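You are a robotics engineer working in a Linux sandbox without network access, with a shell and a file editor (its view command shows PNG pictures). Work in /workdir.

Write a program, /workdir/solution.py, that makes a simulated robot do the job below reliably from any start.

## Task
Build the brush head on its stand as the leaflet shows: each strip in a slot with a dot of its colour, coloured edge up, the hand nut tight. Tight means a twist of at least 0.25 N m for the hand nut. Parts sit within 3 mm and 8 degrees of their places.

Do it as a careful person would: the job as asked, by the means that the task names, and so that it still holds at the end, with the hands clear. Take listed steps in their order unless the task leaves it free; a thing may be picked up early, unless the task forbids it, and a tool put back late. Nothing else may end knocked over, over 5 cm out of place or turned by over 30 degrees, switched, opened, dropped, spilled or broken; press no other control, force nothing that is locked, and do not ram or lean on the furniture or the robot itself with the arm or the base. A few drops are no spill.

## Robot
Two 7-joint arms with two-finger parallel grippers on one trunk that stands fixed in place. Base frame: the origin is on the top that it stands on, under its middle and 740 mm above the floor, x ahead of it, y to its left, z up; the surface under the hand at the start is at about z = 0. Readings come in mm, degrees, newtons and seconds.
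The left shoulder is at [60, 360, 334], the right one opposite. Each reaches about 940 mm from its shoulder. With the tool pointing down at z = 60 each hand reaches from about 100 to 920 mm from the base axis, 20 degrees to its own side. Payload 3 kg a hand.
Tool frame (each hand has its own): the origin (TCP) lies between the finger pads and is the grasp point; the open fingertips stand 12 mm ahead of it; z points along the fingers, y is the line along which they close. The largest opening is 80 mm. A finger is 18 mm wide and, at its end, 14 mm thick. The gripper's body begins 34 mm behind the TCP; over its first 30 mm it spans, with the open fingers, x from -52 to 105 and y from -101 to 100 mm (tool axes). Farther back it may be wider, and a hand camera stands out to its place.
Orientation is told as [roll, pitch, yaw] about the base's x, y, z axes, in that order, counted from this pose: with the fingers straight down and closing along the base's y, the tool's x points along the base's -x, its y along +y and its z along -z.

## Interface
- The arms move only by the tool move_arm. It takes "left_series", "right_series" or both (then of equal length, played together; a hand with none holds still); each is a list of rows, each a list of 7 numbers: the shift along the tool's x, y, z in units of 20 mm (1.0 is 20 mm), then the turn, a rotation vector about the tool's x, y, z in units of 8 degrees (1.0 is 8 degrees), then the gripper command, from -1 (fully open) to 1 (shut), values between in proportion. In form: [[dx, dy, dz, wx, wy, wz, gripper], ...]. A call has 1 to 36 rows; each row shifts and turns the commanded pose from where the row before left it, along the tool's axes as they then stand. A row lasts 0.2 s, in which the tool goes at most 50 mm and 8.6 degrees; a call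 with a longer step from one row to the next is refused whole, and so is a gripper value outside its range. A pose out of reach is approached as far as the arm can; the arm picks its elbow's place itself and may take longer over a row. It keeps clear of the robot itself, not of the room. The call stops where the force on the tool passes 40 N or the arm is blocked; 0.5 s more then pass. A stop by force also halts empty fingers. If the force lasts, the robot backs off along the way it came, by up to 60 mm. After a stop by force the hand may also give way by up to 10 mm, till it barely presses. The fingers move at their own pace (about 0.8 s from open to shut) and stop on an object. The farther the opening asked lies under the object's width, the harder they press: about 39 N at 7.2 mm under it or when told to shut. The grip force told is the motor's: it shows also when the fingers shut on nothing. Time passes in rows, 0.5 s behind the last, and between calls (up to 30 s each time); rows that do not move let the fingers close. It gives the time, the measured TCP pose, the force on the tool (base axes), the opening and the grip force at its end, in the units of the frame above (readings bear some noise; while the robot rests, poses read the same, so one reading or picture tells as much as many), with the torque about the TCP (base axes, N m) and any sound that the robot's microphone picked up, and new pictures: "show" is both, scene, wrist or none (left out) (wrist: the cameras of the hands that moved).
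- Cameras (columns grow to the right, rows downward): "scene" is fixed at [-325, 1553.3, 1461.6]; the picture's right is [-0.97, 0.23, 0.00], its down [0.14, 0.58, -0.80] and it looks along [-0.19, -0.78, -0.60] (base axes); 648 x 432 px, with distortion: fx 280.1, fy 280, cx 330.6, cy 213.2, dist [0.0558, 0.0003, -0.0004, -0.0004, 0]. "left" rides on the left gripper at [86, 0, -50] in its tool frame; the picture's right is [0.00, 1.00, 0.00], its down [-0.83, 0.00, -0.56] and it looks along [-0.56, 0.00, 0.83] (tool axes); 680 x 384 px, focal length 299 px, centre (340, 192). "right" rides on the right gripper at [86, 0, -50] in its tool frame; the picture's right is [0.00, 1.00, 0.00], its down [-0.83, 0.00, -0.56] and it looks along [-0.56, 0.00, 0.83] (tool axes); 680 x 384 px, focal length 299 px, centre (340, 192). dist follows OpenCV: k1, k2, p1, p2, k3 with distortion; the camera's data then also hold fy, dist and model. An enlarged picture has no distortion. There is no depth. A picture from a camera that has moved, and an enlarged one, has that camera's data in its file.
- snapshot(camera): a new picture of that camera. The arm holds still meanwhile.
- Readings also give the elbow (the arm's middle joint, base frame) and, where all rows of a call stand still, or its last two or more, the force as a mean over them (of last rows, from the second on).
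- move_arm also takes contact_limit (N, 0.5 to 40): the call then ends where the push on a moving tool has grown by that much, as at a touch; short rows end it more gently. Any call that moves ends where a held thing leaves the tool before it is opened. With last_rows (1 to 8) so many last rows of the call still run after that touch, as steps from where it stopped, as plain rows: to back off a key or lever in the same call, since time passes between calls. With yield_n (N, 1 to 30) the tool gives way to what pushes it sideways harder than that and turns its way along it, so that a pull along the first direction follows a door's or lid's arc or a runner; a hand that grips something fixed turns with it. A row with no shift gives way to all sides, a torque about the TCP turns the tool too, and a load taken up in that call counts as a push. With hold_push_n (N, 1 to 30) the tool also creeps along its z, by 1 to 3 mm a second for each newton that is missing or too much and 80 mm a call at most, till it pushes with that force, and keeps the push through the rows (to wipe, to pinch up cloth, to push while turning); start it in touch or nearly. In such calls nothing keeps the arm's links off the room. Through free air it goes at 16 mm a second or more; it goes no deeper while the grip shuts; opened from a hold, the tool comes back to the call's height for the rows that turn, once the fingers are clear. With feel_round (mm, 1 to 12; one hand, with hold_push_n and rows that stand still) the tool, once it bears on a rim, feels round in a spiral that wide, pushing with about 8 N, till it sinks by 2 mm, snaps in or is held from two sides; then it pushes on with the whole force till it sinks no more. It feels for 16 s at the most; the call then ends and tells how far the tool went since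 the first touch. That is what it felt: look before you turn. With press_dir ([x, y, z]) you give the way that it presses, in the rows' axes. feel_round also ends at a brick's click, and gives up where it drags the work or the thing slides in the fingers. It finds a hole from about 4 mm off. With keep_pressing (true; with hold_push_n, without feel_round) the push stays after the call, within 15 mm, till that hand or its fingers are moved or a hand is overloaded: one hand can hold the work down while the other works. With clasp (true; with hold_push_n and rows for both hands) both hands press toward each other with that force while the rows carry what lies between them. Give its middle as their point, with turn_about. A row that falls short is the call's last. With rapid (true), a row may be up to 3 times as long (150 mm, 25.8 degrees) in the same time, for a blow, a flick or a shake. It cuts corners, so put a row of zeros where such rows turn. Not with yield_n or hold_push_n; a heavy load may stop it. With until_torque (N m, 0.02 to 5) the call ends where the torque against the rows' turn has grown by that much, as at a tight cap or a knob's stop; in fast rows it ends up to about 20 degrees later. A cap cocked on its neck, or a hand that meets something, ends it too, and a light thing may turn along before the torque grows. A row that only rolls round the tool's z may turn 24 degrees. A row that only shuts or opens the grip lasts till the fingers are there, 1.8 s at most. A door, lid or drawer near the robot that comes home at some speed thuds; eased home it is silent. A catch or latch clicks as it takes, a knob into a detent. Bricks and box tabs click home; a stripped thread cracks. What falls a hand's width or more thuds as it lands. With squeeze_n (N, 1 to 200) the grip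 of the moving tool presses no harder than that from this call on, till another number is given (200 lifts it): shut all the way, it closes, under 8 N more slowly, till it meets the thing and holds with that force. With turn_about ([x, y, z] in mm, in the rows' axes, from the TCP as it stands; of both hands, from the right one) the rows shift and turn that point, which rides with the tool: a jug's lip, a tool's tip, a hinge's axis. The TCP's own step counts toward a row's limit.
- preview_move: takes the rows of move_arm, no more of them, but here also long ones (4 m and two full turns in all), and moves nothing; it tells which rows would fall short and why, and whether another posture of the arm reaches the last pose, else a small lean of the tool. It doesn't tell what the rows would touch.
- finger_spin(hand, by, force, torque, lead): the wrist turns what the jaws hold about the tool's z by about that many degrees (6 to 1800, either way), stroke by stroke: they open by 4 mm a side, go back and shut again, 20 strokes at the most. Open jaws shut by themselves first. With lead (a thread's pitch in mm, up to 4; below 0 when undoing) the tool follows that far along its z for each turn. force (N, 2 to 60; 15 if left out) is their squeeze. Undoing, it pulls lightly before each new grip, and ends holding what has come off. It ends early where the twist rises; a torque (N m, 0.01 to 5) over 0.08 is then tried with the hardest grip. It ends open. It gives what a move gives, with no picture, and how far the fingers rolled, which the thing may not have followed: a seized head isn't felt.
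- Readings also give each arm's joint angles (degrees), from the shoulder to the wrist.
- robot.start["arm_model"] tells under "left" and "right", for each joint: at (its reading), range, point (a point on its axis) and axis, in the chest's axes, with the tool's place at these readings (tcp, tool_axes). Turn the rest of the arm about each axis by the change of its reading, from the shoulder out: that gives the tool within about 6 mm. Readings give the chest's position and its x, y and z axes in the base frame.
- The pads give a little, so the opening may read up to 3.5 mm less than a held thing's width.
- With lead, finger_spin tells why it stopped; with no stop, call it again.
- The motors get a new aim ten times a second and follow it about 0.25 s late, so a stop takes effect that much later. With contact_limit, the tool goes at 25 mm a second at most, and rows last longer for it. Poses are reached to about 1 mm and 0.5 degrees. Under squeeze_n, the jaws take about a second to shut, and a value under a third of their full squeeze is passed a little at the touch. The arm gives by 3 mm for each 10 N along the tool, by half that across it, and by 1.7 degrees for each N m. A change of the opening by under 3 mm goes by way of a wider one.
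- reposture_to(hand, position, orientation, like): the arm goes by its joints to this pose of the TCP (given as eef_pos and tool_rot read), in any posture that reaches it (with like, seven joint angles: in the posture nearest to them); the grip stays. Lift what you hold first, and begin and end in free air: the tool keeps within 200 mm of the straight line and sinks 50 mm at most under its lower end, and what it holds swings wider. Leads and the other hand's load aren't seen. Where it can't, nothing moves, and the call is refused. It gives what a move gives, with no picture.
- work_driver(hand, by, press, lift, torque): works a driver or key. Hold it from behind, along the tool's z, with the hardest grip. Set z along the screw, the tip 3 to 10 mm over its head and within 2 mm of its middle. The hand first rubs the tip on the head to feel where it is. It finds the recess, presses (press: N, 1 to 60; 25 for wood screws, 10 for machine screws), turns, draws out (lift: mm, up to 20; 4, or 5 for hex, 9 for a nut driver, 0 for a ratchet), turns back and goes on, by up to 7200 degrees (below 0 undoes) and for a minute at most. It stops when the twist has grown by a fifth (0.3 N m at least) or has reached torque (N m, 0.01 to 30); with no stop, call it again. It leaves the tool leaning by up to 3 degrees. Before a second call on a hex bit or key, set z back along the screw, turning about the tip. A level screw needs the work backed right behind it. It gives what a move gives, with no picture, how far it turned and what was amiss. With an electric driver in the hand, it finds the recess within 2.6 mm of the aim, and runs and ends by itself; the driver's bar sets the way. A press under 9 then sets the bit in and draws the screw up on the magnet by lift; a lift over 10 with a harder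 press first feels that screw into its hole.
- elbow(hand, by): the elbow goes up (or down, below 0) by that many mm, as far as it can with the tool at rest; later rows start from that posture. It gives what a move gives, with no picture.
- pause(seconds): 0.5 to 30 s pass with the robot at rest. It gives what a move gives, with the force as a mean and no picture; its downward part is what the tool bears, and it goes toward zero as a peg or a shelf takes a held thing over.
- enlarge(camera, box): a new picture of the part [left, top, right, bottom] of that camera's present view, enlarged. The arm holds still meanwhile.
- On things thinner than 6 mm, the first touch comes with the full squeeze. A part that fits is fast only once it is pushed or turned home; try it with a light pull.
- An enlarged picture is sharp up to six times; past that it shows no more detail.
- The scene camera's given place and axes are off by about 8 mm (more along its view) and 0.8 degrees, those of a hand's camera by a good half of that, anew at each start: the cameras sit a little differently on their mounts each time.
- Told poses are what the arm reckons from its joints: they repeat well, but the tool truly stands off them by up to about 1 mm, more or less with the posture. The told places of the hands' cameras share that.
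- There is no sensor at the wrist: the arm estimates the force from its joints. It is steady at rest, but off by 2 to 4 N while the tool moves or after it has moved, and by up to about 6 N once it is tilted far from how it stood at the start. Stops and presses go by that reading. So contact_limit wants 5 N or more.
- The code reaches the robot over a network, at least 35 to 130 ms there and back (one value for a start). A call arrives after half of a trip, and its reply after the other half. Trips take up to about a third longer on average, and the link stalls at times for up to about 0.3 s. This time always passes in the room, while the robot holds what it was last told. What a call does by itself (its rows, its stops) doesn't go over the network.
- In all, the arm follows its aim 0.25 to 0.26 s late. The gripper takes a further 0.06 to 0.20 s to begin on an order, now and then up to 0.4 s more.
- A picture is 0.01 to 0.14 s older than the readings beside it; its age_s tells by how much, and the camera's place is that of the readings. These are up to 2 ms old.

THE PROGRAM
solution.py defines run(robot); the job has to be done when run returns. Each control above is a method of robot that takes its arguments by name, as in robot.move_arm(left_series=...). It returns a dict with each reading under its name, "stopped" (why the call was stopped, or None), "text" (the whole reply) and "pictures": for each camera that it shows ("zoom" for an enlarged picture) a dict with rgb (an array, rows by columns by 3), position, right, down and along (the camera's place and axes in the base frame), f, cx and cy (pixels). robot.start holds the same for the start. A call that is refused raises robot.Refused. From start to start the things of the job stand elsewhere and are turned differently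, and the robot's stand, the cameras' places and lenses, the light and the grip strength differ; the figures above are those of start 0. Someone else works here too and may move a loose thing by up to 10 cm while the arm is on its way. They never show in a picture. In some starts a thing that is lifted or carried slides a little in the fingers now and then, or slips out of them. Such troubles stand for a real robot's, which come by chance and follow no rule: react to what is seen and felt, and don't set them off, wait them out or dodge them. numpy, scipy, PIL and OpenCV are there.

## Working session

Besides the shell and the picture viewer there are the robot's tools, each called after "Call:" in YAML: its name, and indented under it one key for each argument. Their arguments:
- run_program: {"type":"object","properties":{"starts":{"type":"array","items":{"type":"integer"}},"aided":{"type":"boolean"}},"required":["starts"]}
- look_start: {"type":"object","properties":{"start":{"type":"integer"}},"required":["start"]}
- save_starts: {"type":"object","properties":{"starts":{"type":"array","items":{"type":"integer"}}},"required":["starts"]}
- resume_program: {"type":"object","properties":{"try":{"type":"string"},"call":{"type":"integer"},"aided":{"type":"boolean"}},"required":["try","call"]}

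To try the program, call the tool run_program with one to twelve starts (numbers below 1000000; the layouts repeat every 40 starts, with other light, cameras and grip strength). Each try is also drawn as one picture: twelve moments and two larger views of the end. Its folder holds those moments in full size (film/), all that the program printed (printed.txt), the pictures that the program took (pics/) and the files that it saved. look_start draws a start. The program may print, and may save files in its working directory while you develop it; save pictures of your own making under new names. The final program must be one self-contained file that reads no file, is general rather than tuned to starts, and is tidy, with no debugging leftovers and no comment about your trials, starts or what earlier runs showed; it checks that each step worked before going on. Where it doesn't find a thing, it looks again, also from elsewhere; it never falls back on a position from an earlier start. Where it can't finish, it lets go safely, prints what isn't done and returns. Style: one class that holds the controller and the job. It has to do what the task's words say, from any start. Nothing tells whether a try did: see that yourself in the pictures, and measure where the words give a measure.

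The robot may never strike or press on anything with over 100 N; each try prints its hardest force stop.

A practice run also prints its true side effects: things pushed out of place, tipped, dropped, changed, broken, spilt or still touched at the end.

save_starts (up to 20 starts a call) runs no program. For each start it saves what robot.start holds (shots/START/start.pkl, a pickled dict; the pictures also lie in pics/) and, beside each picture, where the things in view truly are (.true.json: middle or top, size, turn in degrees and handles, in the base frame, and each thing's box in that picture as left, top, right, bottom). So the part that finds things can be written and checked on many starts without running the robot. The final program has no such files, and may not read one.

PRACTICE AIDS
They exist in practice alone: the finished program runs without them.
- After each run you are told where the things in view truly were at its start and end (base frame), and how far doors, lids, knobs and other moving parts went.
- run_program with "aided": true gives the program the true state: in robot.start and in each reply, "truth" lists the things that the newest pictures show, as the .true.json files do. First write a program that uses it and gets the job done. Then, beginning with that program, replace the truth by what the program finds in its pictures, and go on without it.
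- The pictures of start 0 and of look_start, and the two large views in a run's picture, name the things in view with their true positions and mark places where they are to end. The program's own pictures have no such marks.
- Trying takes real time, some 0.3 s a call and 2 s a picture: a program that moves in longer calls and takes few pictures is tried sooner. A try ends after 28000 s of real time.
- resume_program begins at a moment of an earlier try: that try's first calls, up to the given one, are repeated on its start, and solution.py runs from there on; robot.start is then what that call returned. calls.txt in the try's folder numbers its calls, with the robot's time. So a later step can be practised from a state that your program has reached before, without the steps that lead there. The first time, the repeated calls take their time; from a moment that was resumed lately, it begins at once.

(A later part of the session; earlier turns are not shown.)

Call:
run_program:
  starts: [0,1,4,23,39,35,38,9,13,18,32,3]
  aided: true

```text
start 0: the program ran to its end; ended at 893 s after 564 calls; force stops 0; side effects: none; picture: runs/020_start0/film.png
truly, at the start (base frame, mm): slotted hub middle [428.0, 354.0, 37.0], turned 92.0 degrees; end flange middle [203.0, 379.0, 13.0], turned 176.0 degrees; spacer ring middle [438.0, -2.0, 20.0], turned -108.0 degrees; red brush strip middle [318.0, 255.0, 37.0], turned -90.0 degrees; blue brush strip middle [318.0, -65.0, 37.0], turned -90.0 degrees; red brush strip middle [362.0, 255.0, 37.0], turned -90.0 degrees; blue brush strip middle [362.0, -65.0, 37.0], turned -90.0 degrees; red brush strip middle [406.0, 255.0, 37.0], turned -90.0 degrees; blue brush strip middle [406.0, -65.0, 37.0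], turned -90.0 degrees; red brush strip middle [450.0, 255.0, 37.0], turned -90.0 degrees; blue brush strip middle [450.0, -65.0, 37.0], turned -90.0 degrees; hand nut middle [342.0, -186.0, 20.0], turned 133.0 degrees; leaflet middle [596.0, 138.0, 133.0], turned -92.0 degrees; cup hinge middle [470.0, -245.0, 31.0], turned -90.0 degrees; dressing stand middle [365.0, 95.0, 85.0], turned -90.0 degrees; cup hinge middle [470.0, -325.0, 31.0], turned -90.0 degrees
truly, at the end (base frame, mm): slotted hub middle [365.0, 95.0, 91.0], turned 88.0 degrees; spacer ring middle [365.0, 95.0, 131.0], turned -70.0 degrees; end flange middle [364.0, 95.0, 120.0], turned -148.0 degrees; spacer ring middle [366.0, 95.0, 50.0], turned 139.0 degrees; end flange middle [364.0, 95.0, 62.0], turned 151.0 degrees; red brush strip middle [367.0, 142.0, 90.0], turned 88.0 degrees; blue brush strip middle [399.0, 127.0, 90.0], turned 43.0 degrees; red brush strip middle [319.0, 97.0, 90.0], turned 178.0 degrees; blue brush strip middle [397.0, 62.0, 90.0], turned -47.0 degrees; red brush strip middle [364.0, 49.0, 90.0], turned -92.0 degrees; blue brush strip middle [332.0, 64.0, 90.0], turned -137.0 degrees; red brush strip middle [411.0, 94.0, 90.0], turned -2.0 degrees; blue brush strip middle [333.0, 129.0, 90.0], turned 133.0 degrees; thick washer middle [365.0, 95.0, 141.0], turned 150.0 degrees; hand nut middle [365.0, 95.0, 151.0], turned -45.0 degrees
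The brush head is built and its nut is tight.
t=893 calls=564 shots=110 cpu=36

start 1: the program ran to its end; ended at 1258 s after 911 calls; force stops 0; side effects: none; picture: runs/020_start1/film.png
truly, at the start (base frame, mm): slotted hub middle [249.0, 58.0, 37.0], turned -84.0 degrees; spacer ring middle [461.0, 29.0, 20.0], turned 79.0 degrees; blue brush strip middle [318.0, -65.0, 37.0], turned -90.0 degrees; red brush strip middle [362.0, 255.0, 37.0], turned -90.0 degrees; blue brush strip middle [362.0, -65.0, 37.0], turned -90.0 degrees; red brush strip middle [406.0, 255.0, 37.0], turned -90.0 degrees; blue brush strip middle [406.0, -65.0, 37.0], turned -90.0 degrees; red brush strip middle [450.0, 255.0, 37.0], turned -90.0 degrees; blue brush strip middle [450.0, -65.0, 37.0], turned -90.0 degrees; hand nut middle [169.0, -103.0, 8.0], turned 161.0 degrees; leaflet middle [599.0, 153.0, 133.0], turned -90.0 degrees; cup hinge middle [470.0, -245.0, 31.0], turned -90.0 degrees; cup hinge middle [470.0, -325.0, 31.0], turned -90.0 degrees; door rail middle [315.0, -252.0, 9.0], turned 0.0 degrees; door rail middle [315.0, -328.0, 9.0], turned 0.0 degrees; dressing stand middle [365.0, 95.0, 85.0], turned -90.0 degrees
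truly, at the end (base frame, mm): slotted hub middle [365.0, 95.0, 91.0], turned 88.0 degrees; spacer ring middle [365.0, 96.0, 131.0], turned 95.0 degrees; end flange middle [365.0, 95.0, 62.0], turned -137.0 degrees; end flange middle [366.0, 95.0, 120.0], turned -75.0 degrees; red brush strip middle [355.0, 357.0, 17.0], turned 84.0 degrees; blue brush strip middle [399.0, 126.0, 90.0], turned 43.0 degrees; red brush strip middle [319.0, 97.0, 90.0], turned 178.0 degrees; blue brush strip middle [397.0, 61.0, 90.0], turned -47.0 degrees; red brush strip middle [411.0, 93.0, 90.0], turned -2.0 degrees; blue brush strip middle [331.0, 64.0, 90.0], turned -137.0 degrees; red brush strip middle [364.0, 49.0, 90.0], turned -92.0 degrees; blue brush strip middle [334.0, 129.0, 90.0], turned 133.0 degrees; thick washer middle [365.0, 95.0, 141.0], turned 94.0 degrees; hand nut middle [365.0, 95.0, 151.0], turned -32.0 degrees
truly, parts that move: sander head turns from 0 (shut) to 70 (open) degrees: -0 at the start, -0 to -0 on the way, -0 at the end
The brush head is built and its nut is tight.
t=1258 calls=911 shots=204 cpu=57

start 4: the program ran to its end; ended at 894 s after 533 calls; force stops 0; side effects: none; picture: runs/020_start4/film.png
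truly, at the start (base frame, mm): slotted hub middle [154.0, 178.0, 25.0], turned -50.0 degrees; end flange middle [311.0, 368.0, 16.0], turned -123.0 degrees; spacer ring middle [202.0, -14.0, 16.0], turned -66.0 degrees; end flange middle [141.0, -157.0, 4.0], turned -19.0 degrees; red brush strip middle [318.0, 255.0, 37.0], turned -90.0 degrees; blue brush strip middle [318.0, -65.0, 37.0], turned -90.0 degrees; red brush strip middle [362.0, 255.0, 37.0], turned -90.0 degrees; blue brush strip middle [362.0, -65.0, 37.0], turned -90.0 degrees; red brush strip middle [406.0, 255.0, 37.0], turned -90.0 degrees; blue brush strip middle [406.0, -65.0, 37.0], turned -90.0 degrees; red brush strip middle [450.0, 255.0, 37.0], turned -90.0 degrees; blue brush strip middle [450.0, -65.0, 37.0], turned -90.0 degrees; hand nut middle [266.0, -116.0, 20.0], turned -86.0 degrees; cup hinge middle [470.0, -245.0, 31.0], turned -90.0 degrees; leaflet middle [597.0, 200.0, 133.0], turned -89.0 degrees; cup hinge middle [470.0, -325.0, 31.0], turned -90.0 degrees
truly, at the end (base frame, mm): slotted hub middle [365.0, 95.0, 91.0], turned -93.0 degrees; spacer ring middle [366.0, 95.0, 131.0], turned -159.0 degrees; end flange middle [365.0, 95.0, 120.0], turned 117.0 degrees; spacer ring middle [365.0, 95.0, 50.0], turned -89.0 degrees; end flange middle [365.0, 95.0, 62.0], turned 127.0 degrees; red brush strip middle [411.0, 93.0, 90.0], turned -3.0 degrees; blue brush strip middle [399.0, 127.0, 90.0], turned 42.0 degrees; red brush strip middle [367.0, 141.0, 90.0], turned 87.0 degrees; blue brush strip middle [396.0, 61.0, 90.0], turned -48.0 degrees; red brush strip middle [363.0, 49.0, 90.0], turned -93.0 degrees; blue brush strip middle [331.0, 64.0, 90.0], turned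 -138.0 degrees; red brush strip middle [319.0, 97.0, 90.0], turned 177.0 degrees; blue brush strip middle [334.0, 129.0, 90.0], turned 132.0 degrees; thick washer middle [365.0, 95.0, 141.0], turned 170.0 degrees; hand nut middle [365.0, 95.0, 151.0], turned -71.0 degrees
The brush head is built and its nut is tight.
t=894 calls=533 shots=107 cpu=32

start 23: the program ran to its end; ended at 1223 s after 962 calls; force stops 0; side effects: none; picture: runs/020_start23/film.png
truly, at the start (base frame, mm): slotted hub middle [193.0, 673.0, 33.0], turned 158.0 degrees; spacer ring middle [193.0, 299.0, 8.0], turned 54.0 degrees; end flange middle [387.0, 666.0, 16.0], turned 23.0 degrees; spacer ring middle [279.0, 556.0, 20.0], turned 103.0 degrees; end flange middle [164.0, 461.0, 4.0], turned -83.0 degrees; red brush strip middle [318.0, 555.0, 37.0], turned -90.0 degrees; blue brush strip middle [318.0, 235.0, 37.0], turned -90.0 degrees; red brush strip middle [362.0, 555.0, 37.0], turned -90.0 degrees; blue brush strip middle [362.0, 235.0, 37.0], turned -90.0 degrees; red brush strip middle [406.0, 555.0, 37.0], turned -90.0 degrees; blue brush strip middle [406.0, 235.0, 37.0], turned -90.0 degrees; red brush strip middle [450.0, 555.0, 37.0], turned -90.0 degrees; blue brush strip middle [450.0, 235.0, 37.0], turned -90.0 degrees; thick washer middle [250.0, 440.0, 22.0], turned -90.0 degrees; hand nut middle [170.0, 543.0, 8.0], turned -40.0 degrees; cup hinge middle [470.0, 55.0, 31.0], turned -90.0 degrees
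truly, at the end (base frame, mm): slotted hub middle [365.0, 395.0, 91.0], turned 90.0 degrees; end flange middle [379.0, 639.0, 16.0], turned 53.0 degrees; spacer ring middle [279.0, 556.0, 20.0], turned 103.0 degrees; end flange middle [364.0, 395.0, 62.0], turned -121.0 degrees; red brush strip middle [411.0, 394.0, 90.0], turned 0.0 degrees; blue brush strip middle [332.0, 362.0, 90.0], turned -135.0 degrees; red brush strip middle [365.0, 441.0, 90.0], turned 90.0 degrees; blue brush strip middle [398.0, 362.0, 90.0], turned -45.0 degrees; red brush strip middle [365.0, 348.0, 90.0], turned -90.0 degrees; blue brush strip middle [398.0, 427.0, 90.0], turned 45.0 degrees; red brush strip middle [319.0, 394.0, 90.0], turned -180.0 degrees; blue brush strip middle [339.0, 150.0, 17.0], turned -30.0 degrees; hand nut middle [299.0, 639.0, 20.0], turned 37.0 degrees
Stopped: could not mount the blue strip. Not done: blue strip, end flange, spacer ring, washer, hand nut
t=1223 calls=962 shots=182 cpu=108

start 39: the program ran to its end; ended at 966 s after 674 calls; force stops 0; side effects: none; picture: runs/020_start39/film.png
truly, at the start (base frame, mm): slotted hub middle [424.0, 749.0, 37.0], turned -135.0 degrees; spacer ring middle [238.0, 746.0, 20.0], turned 139.0 degrees; end flange middle [124.0, 675.0, 4.0], turned 93.0 degrees; end flange middle [151.0, 474.0, 4.0], turned 107.0 degrees; red brush strip middle [318.0, 655.0, 37.0], turned -90.0 degrees; blue brush strip middle [318.0, 335.0, 37.0], turned -90.0 degrees; red brush strip middle [362.0, 655.0, 37.0], turned -90.0 degrees; blue brush strip middle [362.0, 335.0, 37.0], turned -90.0 degrees; red brush strip middle [406.0, 655.0, 37.0], turned -90.0 degrees; blue brush strip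 middle [406.0, 335.0, 37.0], turned -90.0 degrees; red brush strip middle [450.0, 655.0, 37.0], turned -90.0 degrees; blue brush strip middle [450.0, 335.0, 37.0], turned -90.0 degrees; thick washer middle [250.0, 540.0, 22.0], turned -90.0 degrees; hand nut middle [395.0, 234.0, 20.0], turned 20.0 degrees; cup hinge middle [470.0, 155.0, 31.0], turned -90.0 degrees; corner peg middle [490.0, -143.0, 21.0], turned -90.0 degrees
truly, at the end (base frame, mm): slotted hub middle [365.0, 495.0, 91.0], turned 90.0 degrees; spacer ring middle [365.0, 495.0, 50.0], turned -15.0 degrees; end flange middle [365.0, 495.0, 62.0], turned 25.0 degrees; spacer ring middle [309.0, 207.0, 20.0], turned -100.0 degrees; end flange middle [251.0, 735.0, 16.0], turned 96.0 degrees; red brush strip middle [411.0, 495.0, 90.0], turned 0.0 degrees; blue brush strip middle [318.0, 335.0, 37.0], turned -90.0 degrees; red brush strip middle [364.0, 541.0, 90.0], turned 90.0 degrees; blue brush strip middle [362.0, 335.0, 37.0], turned -90.0 degrees; red brush strip middle [365.0, 449.0, 90.0], turned -90.0 degrees; blue brush strip middle [406.0, 335.0, 37.0], turned -90.0 degrees; red brush strip middle [165.0, 674.0, 25.0], turned 0.0 degrees; blue brush strip middle [450.0, 335.0, 37.0], turned -90.0 degrees; thick washer middle [250.0, 540.0, 22.0], turned -90.0 degrees; hand nut middle [395.0, 234.0, 20.0], turned 20.0 degrees
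Stopped: could not mount the red strip. Not done: red strip, blue strip, blue strip, blue strip, blue strip, end flange, spacer ring, washer, hand nut
t=966 calls=674 shots=122 cpu=156

start 35: the program ran to its end; ended at 240 s after 118 calls; force stops 0; side effects: none; picture: runs/020_start35/film.png
truly, at the start (base frame, mm): slotted hub middle [400.0, 402.0, 33.0], turned -27.0 degrees; spacer ring middle [171.0, 340.0, 8.0], turned 83.0 degrees; end flange middle [130.0, 191.0, 4.0], turned -102.0 degrees; spacer ring middle [159.0, 72.0, 8.0], turned 124.0 degrees; end flange middle [358.0, -182.0, 16.0], turned -156.0 degrees; red brush strip middle [318.0, 255.0, 37.0], turned -90.0 degrees; blue brush strip middle [318.0, -65.0, 37.0], turned -90.0 degrees; red brush strip middle [362.0, 255.0, 37.0], turned -90.0 degrees; blue brush strip middle [362.0, -65.0, 37.0], turned -90.0 degrees; red brush strip middle [406.0, 255.0, 37.0], turned -90.0 degrees; blue brush strip middle [406.0, -65.0, 37.0], turned -90.0 degrees; red brush strip middle [450.0, 255.0, 37.0], turned -90.0 degrees; blue brush strip middle [450.0, -65.0, 37.0], turned -90.0 degrees; thick washer middle [250.0, 140.0, 22.0], turned -90.0 degrees; hand nut middle [250.0, 288.0, 20.0], turned -20.0 degrees; leaflet middle [588.0, 112.0, 133.0], turned -89.0 degrees
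truly, at the end (base frame, mm): slotted hub middle [400.0, 402.0, 33.0], turned -27.0 degrees; spacer ring middle [171.0, 340.0, 8.0], turned 83.0 degrees; end flange middle [130.0, 191.0, 4.0], turned -102.0 degrees; spacer ring middle [159.0, 72.0, 8.0], turned 124.0 degrees; end flange middle [358.0, -182.0, 16.0], turned -156.0 degrees; red brush strip middle [318.0, 255.0, 37.0], turned -90.0 degrees; blue brush strip middle [318.0, -65.0, 37.0], turned -90.0 degrees; red brush strip middle [362.0, 255.0, 37.0], turned -90.0 degrees; blue brush strip middle [362.0, -65.0, 37.0], turned -90.0 degrees; red brush strip middle [406.0, 255.0, 37.0], turned -90.0 degrees; blue brush strip middle [406.0, -65.0, 37.0], turned -90.0 degrees; red brush strip middle [450.0, 255.0, 37.0], turned -90.0 degrees; blue brush strip middle [450.0, -65.0, 37.0], turned -90.0 degrees; thick washer middle [250.0, 140.0, 22.0], turned -90.0 degrees; hand nut middle [250.0, 288.0, 20.0], turned -20.0 degrees
Stopped: could not mount the spacer ring. Not done: spacer ring, end flange, hub, red strip, red strip, red strip, red strip, blue strip, blue strip, blue strip, blue strip, end flange, spacer ring, washer, hand nut
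t=240 calls=118 shots=22 cpu=113

start 38: the program ran to its end; ended at 740 s after 564 calls; force stops 0; side effects: none; picture: runs/020_start38/film.png
truly, at the start (base frame, mm): slotted hub middle [381.0, 353.0, 37.0], turned -113.0 degrees; spacer ring middle [236.0, 61.0, 20.0], turned 15.0 degrees; end flange middle [190.0, 370.0, 11.0], turned 51.0 degrees; spacer ring middle [217.0, -75.0, 20.0], turned 176.0 degrees; end flange middle [292.0, -183.0, 16.0], turned 0.0 degrees; red brush strip middle [318.0, 255.0, 37.0], turned -90.0 degrees; blue brush strip middle [318.0, -65.0, 37.0], turned -90.0 degrees; red brush strip middle [362.0, 255.0, 37.0], turned -90.0 degrees; blue brush strip middle [362.0, -65.0, 37.0], turned -90.0 degrees; red brush strip middle [406.0, 255.0, 37.0], turned -90.0 degrees; blue brush strip middle [406.0, -65.0, 37.0], turned -90.0 degrees; red brush strip middle [450.0, 255.0, 37.0], turned -90.0 degrees; blue brush strip middle [450.0, -65.0, 37.0], turned -90.0 degrees; thick washer middle [250.0, 140.0, 22.0], turned -90.0 degrees; hand nut middle [166.0, 115.0, 8.0], turned -31.0 degrees; leaflet middle [613.0, 95.0, 133.0], turned -89.0 degrees
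truly, at the end (base frame, mm): slotted hub middle [365.0, 95.0, 91.0], turned 0.0 degrees; spacer ring middle [236.0, 61.0, 20.0], turned 15.0 degrees; end flange middle [163.0, 3.0, 4.0], turned 65.0 degrees; end flange middle [366.0, 95.0, 62.0], turned 97.0 degrees; red brush strip middle [411.0, 96.0, 90.0], turned 0.0 degrees; blue brush strip middle [333.0, 62.0, 90.0], turned -135.0 degrees; red brush strip middle [366.0, 49.0, 90.0], turned -90.0 degrees; blue brush strip middle [398.0, 62.0, 90.0], turned -45.0 degrees; red brush strip middle [319.0, 94.0, 90.0], turned -180.0 degrees; blue brush strip middle [398.0, 128.0, 90.0], turned 45.0 degrees; red brush strip middle [365.0, 141.0, 90.0], turned 90.0 degrees; blue brush strip middle [495.0, 62.0, 10.0], turned 90.0 degrees; thick washer middle [250.0, 140.0, 22.0], turned -90.0 degrees; hand nut middle [166.0, 115.0, 8.0], turned -31.0 degrees
Stopped: could not mount the blue strip. Not done: blue strip, end flange, spacer ring, washer, hand nut
t=740 calls=564 shots=121 cpu=104

start 9: the program ran to its end; ended at 1054 s after 718 calls; force stops 0; side effects: none; picture: runs/020_start9/film.png
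truly, at the start (base frame, mm): slotted hub middle [364.0, 432.0, 37.0], turned -136.0 degrees; end flange middle [142.0, 252.0, 11.0], turned 3.0 degrees; end flange middle [101.0, -79.0, 4.0], turned -97.0 degrees; red brush strip middle [268.0, 305.0, 37.0], turned -90.0 degrees; blue brush strip middle [268.0, -15.0, 37.0], turned -90.0 degrees; red brush strip middle [312.0, 305.0, 37.0], turned -90.0 degrees; blue brush strip middle [312.0, -15.0, 37.0], turned -90.0 degrees; red brush strip middle [356.0, 305.0, 37.0], turned -90.0 degrees; blue brush strip middle [356.0, -15.0, 37.0], turned -90.0 degrees; blue brush strip middle [400.0, -15.0, 37.0], turned -90.0 degrees; leaflet middle [545.0, 132.0, 133.0], turned -90.0 degrees; dressing stand middle [315.0, 145.0, 85.0], turned -90.0 degrees; brush head kit board middle [290.0, 145.0, 12.0], turned -90.0 degrees
truly, at the end (base frame, mm): slotted hub middle [315.0, 145.0, 91.0], turned 178.0 degrees; end flange middle [315.0, 144.0, 120.0], turned -122.0 degrees; spacer ring middle [315.0, 144.0, 131.0], turned -11.0 degrees; red brush strip middle [317.0, 191.0, 90.0], turned 88.0 degrees; blue brush strip middle [347.0, 111.0, 90.0], turned -47.0 degrees; red brush strip middle [362.0, 143.0, 90.0], turned -2.0 degrees; blue brush strip middle [349.0, 176.0, 90.0], turned 43.0 degrees; red brush strip middle [269.0, 146.0, 90.0], turned 178.0 degrees; blue brush strip middle [282.0, 113.0, 90.0], turned -137.0 degrees; red brush strip middle [314.0, 99.0, 90.0], turned -92.0 degrees; blue brush strip middle [284.0, 179.0, 90.0], turned 133.0 degrees; thick washer middle [315.0, 145.0, 141.0], turned -101.0 degrees; hand nut middle [315.0, 145.0, 151.0], turned 96.0 degrees
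The brush head is built and its nut is tight.
t=1054 calls=718 shots=149 cpu=55

start 13: the program ran to its end; ended at 1030 s after 664 calls; force stops 0; side effects: none; picture: runs/020_start13/film.png
truly, at the start (base frame, mm): slotted hub middle [350.0, 450.0, 37.0], turned -90.0 degrees; spacer ring middle [431.0, 478.0, 20.0], turned -105.0 degrees; end flange middle [252.0, 502.0, 11.0], turned 69.0 degrees; red brush strip middle [318.0, 355.0, 37.0], turned -90.0 degrees; blue brush strip middle [318.0, 35.0, 37.0], turned -90.0 degrees; red brush strip middle [362.0, 355.0, 37.0], turned -90.0 degrees; blue brush strip middle [362.0, 35.0, 37.0], turned -90.0 degrees; red brush strip middle [406.0, 355.0, 37.0], turned -90.0 degrees; blue brush strip middle [406.0, 35.0, 37.0], turned -90.0 degrees; red brush strip middle [450.0, 355.0, 37.0], turned -90.0 degrees; blue brush strip middle [450.0, 35.0, 37.0], turned -90.0 degrees; hand nut middle [176.0, 282.0, 8.0], turned 13.0 degrees; leaflet middle [601.0, 158.0, 133.0], turned -88.0 degrees; cup hinge middle [470.0, -145.0, 31.0], turned -90.0 degrees; dressing stand middle [365.0, 195.0, 85.0], turned -90.0 degrees; cup hinge middle [470.0, -225.0, 31.0], turned -90.0 degrees
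truly, at the end (base frame, mm): slotted hub middle [365.0, 195.0, 91.0], turned 179.0 degrees; spacer ring middle [365.0, 194.0, 50.0], turned -135.0 degrees; end flange middle [365.0, 195.0, 120.0], turned 7.0 degrees; spacer ring middle [366.0, 195.0, 131.0], turned 34.0 degrees; end flange middle [365.0, 195.0, 62.0], turned 72.0 degrees; red brush strip middle [319.0, 196.0, 90.0], turned 179.0 degrees; blue brush strip middle [397.0, 161.0, 90.0], turned -46.0 degrees; red brush strip middle [366.0, 241.0, 90.0], turned 89.0 degrees; blue brush strip middle [399.0, 227.0, 90.0], turned 44.0 degrees; red brush strip middle [411.0, 193.0, 90.0], turned -1.0 degrees; blue brush strip middle [332.0, 163.0, 90.0], turned -136.0 degrees; red brush strip middle [364.0, 149.0, 90.0], turned -91.0 degrees; blue brush strip middle [333.0, 228.0, 90.0], turned 134.0 degrees; thick washer middle [366.0, 195.0, 141.0], turned 141.0 degrees; hand nut middle [365.0, 195.0, 151.0], turned -77.0 degrees
The brush head is built and its nut is tight.
t=1030 calls=664 shots=139 cpu=41

start 18: the program ran to its end; ended at 175 s after 123 calls; force stops 0; side effects: none; picture: runs/020_start18/film.png
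truly, at the start (base frame, mm): slotted hub middle [273.0, 366.0, 31.0], turned 21.0 degrees; spacer ring middle [163.0, 273.0, 8.0], turned -9.0 degrees; end flange middle [102.0, -7.0, 4.0], turned 165.0 degrees; spacer ring middle [173.0, -124.0, 8.0], turned 10.0 degrees; end flange middle [264.0, -206.0, 16.0], turned 32.0 degrees; red brush strip middle [318.0, 205.0, 37.0], turned -90.0 degrees; blue brush strip middle [318.0, -115.0, 37.0], turned -90.0 degrees; red brush strip middle [362.0, 205.0, 37.0], turned -90.0 degrees; blue brush strip middle [362.0, -115.0, 37.0], turned -90.0 degrees; red brush strip middle [406.0, 205.0, 37.0], turned -90.0 degrees; blue brush strip middle [406.0, -115.0, 37.0], turned -90.0 degrees; red brush strip middle [450.0, 205.0, 37.0], turned -90.0 degrees; blue brush strip middle [450.0, -115.0, 37.0], turned -90.0 degrees; thick washer middle [250.0, 90.0, 22.0], turned -90.0 degrees; hand nut middle [195.0, 63.0, 10.0], turned 69.0 degrees; cup hinge middle [470.0, -295.0, 31.0], turned -90.0 degrees
truly, at the end (base frame, mm): slotted hub middle [273.0, 366.0, 31.0], turned 21.0 degrees; spacer ring middle [163.0, 273.0, 8.0], turned -9.0 degrees; end flange middle [102.0, -7.0, 4.0], turned 165.0 degrees; spacer ring middle [173.0, -124.0, 8.0], turned 10.0 degrees; end flange middle [264.0, -206.0, 16.0], turned 32.0 degrees; red brush strip middle [318.0, 205.0, 37.0], turned -90.0 degrees; blue brush strip middle [318.0, -115.0, 37.0], turned -90.0 degrees; red brush strip middle [362.0, 205.0, 37.0], turned -90.0 degrees; blue brush strip middle [362.0, -115.0, 37.0], turned -90.0 degrees; red brush strip middle [406.0, 205.0, 37.0], turned -90.0 degrees; blue brush strip middle [406.0, -115.0, 37.0], turned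 -90.0 degrees; red brush strip middle [450.0, 205.0, 37.0], turned -90.0 degrees; blue brush strip middle [450.0, -115.0, 37.0], turned -90.0 degrees; thick washer middle [250.0, 90.0, 22.0], turned -90.0 degrees; hand nut middle [195.0, 63.0, 10.0], turned 69.0 degrees
Stopped: could not mount the spacer ring. Not done: spacer ring, end flange, hub, red strip, red strip, red strip, red strip, blue strip, blue strip, blue strip, blue strip, end flange, spacer ring, washer, hand nut
t=175 calls=123 shots=22 cpu=45

start 32: the program ran to its end; ended at 883 s after 566 calls; force stops 0; side effects: none; picture: runs/020_start32/film.png
truly, at the start (base frame, mm): slotted hub middle [435.0, 476.0, 37.0], turned 24.0 degrees; spacer ring middle [279.0, 356.0, 20.0], turned -156.0 degrees; end flange middle [199.0, 436.0, 13.0], turned 111.0 degrees; spacer ring middle [254.0, 151.0, 20.0], turned 113.0 degrees; red brush strip middle [318.0, 355.0, 37.0], turned -90.0 degrees; blue brush strip middle [318.0, 35.0, 37.0], turned -90.0 degrees; red brush strip middle [362.0, 355.0, 37.0], turned -90.0 degrees; blue brush strip middle [362.0, 35.0, 37.0], turned -90.0 degrees; red brush strip middle [406.0, 355.0, 37.0], turned -90.0 degrees; blue brush strip middle [406.0, 35.0, 37.0], turned -90.0 degrees; red brush strip middle [450.0, 355.0, 37.0], turned -90.0 degrees; blue brush strip middle [450.0, 35.0, 37.0], turned -90.0 degrees; hand nut middle [370.0, -72.0, 20.0], turned -71.0 degrees; leaflet middle [603.0, 183.0, 133.0], turned -93.0 degrees; cup hinge middle [470.0, -145.0, 31.0], turned -90.0 degrees; dressing stand middle [365.0, 195.0, 85.0], turned -90.0 degrees
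truly, at the end (base frame, mm): slotted hub middle [365.0, 195.0, 91.0], turned -1.0 degrees; spacer ring middle [365.0, 195.0, 50.0], turned 113.0 degrees; end flange middle [365.0, 195.0, 120.0], turned -146.0 degrees; spacer ring middle [366.0, 195.0, 131.0], turned -52.0 degrees; end flange middle [366.0, 195.0, 62.0], turned -165.0 degrees; red brush strip middle [319.0, 196.0, 90.0], turned 179.0 degrees; blue brush strip middle [397.0, 162.0, 90.0], turned -46.0 degrees; red brush strip middle [411.0, 195.0, 90.0], turned -1.0 degrees; blue brush strip middle [398.0, 227.0, 90.0], turned 44.0 degrees; red brush strip middle [365.0, 149.0, 90.0], turned -91.0 degrees; blue brush strip middle [332.0, 162.0, 90.0], turned -136.0 degrees; red brush strip middle [365.0, 241.0, 90.0], turned 89.0 degrees; blue brush strip middle [333.0, 228.0, 90.0], turned 134.0 degrees; thick washer middle [366.0, 195.0, 141.0], turned 121.0 degrees; hand nut middle [365.0, 195.0, 151.0], turned -79.0 degrees
The brush head is built and its nut is tight.
t=883 calls=566 shots=111 cpu=44

start 3: the program ran to its end; ended at 944 s after 584 calls; force stops 0; side effects: none; picture: runs/020_start3/film.png
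truly, at the start (base frame, mm): slotted hub middle [439.0, 510.0, 31.0], turned 178.0 degrees; spacer ring middle [284.0, 474.0, 20.0], turned 136.0 degrees; spacer ring middle [258.0, 287.0, 20.0], turned 17.0 degrees; end flange middle [246.0, 162.0, 16.0], turned 23.0 degrees; red brush strip middle [318.0, 355.0, 37.0], turned -90.0 degrees; blue brush strip middle [318.0, 35.0, 37.0], turned -90.0 degrees; red brush strip middle [362.0, 355.0, 37.0], turned -90.0 degrees; blue brush strip middle [362.0, 35.0, 37.0], turned -90.0 degrees; red brush strip middle [406.0, 355.0, 37.0], turned -90.0 degrees; blue brush strip middle [406.0, 35.0, 37.0], turned -90.0 degrees; red brush strip middle [450.0, 355.0, 37.0], turned -90.0 degrees; blue brush strip middle [450.0, 35.0, 37.0], turned -90.0 degrees; leaflet middle [604.0, 177.0, 133.0], turned -92.0 degrees; dressing stand middle [365.0, 195.0, 85.0], turned -90.0 degrees; cup hinge middle [470.0, -145.0, 31.0], turned -90.0 degrees; brush head kit board middle [340.0, 195.0, 12.0], turned -90.0 degrees
truly, at the end (base frame, mm): slotted hub middle [366.0, 195.0, 91.0], turned -1.0 degrees; spacer ring middle [366.0, 195.0, 50.0], turned 79.0 degrees; end flange middle [365.0, 196.0, 120.0], turned -28.0 degrees; spacer ring middle [366.0, 195.0, 131.0], turned 78.0 degrees; end flange middle [365.0, 195.0, 62.0], turned -70.0 degrees; red brush strip middle [412.0, 195.0, 90.0], turned -1.0 degrees; blue brush strip middle [398.0, 162.0, 90.0], turned -46.0 degrees; red brush strip middle [319.0, 196.0, 90.0], turned 179.0 degrees; blue brush strip middle [399.0, 228.0, 90.0], turned 44.0 degrees; red brush strip middle [365.0, 149.0, 90.0], turned -91.0 degrees; blue brush strip middle [333.0, 163.0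, 90.0], turned -136.0 degrees; red brush strip middle [366.0, 242.0, 90.0], turned 89.0 degrees; blue brush strip middle [333.0, 228.0, 90.0], turned 134.0 degrees; thick washer middle [365.0, 195.0, 141.0], turned 115.0 degrees; hand nut middle [365.0, 195.0, 151.0], turned 176.0 degrees
The brush head is built and its nut is tight.
t=944 calls=584 shots=123 cpu=42
```

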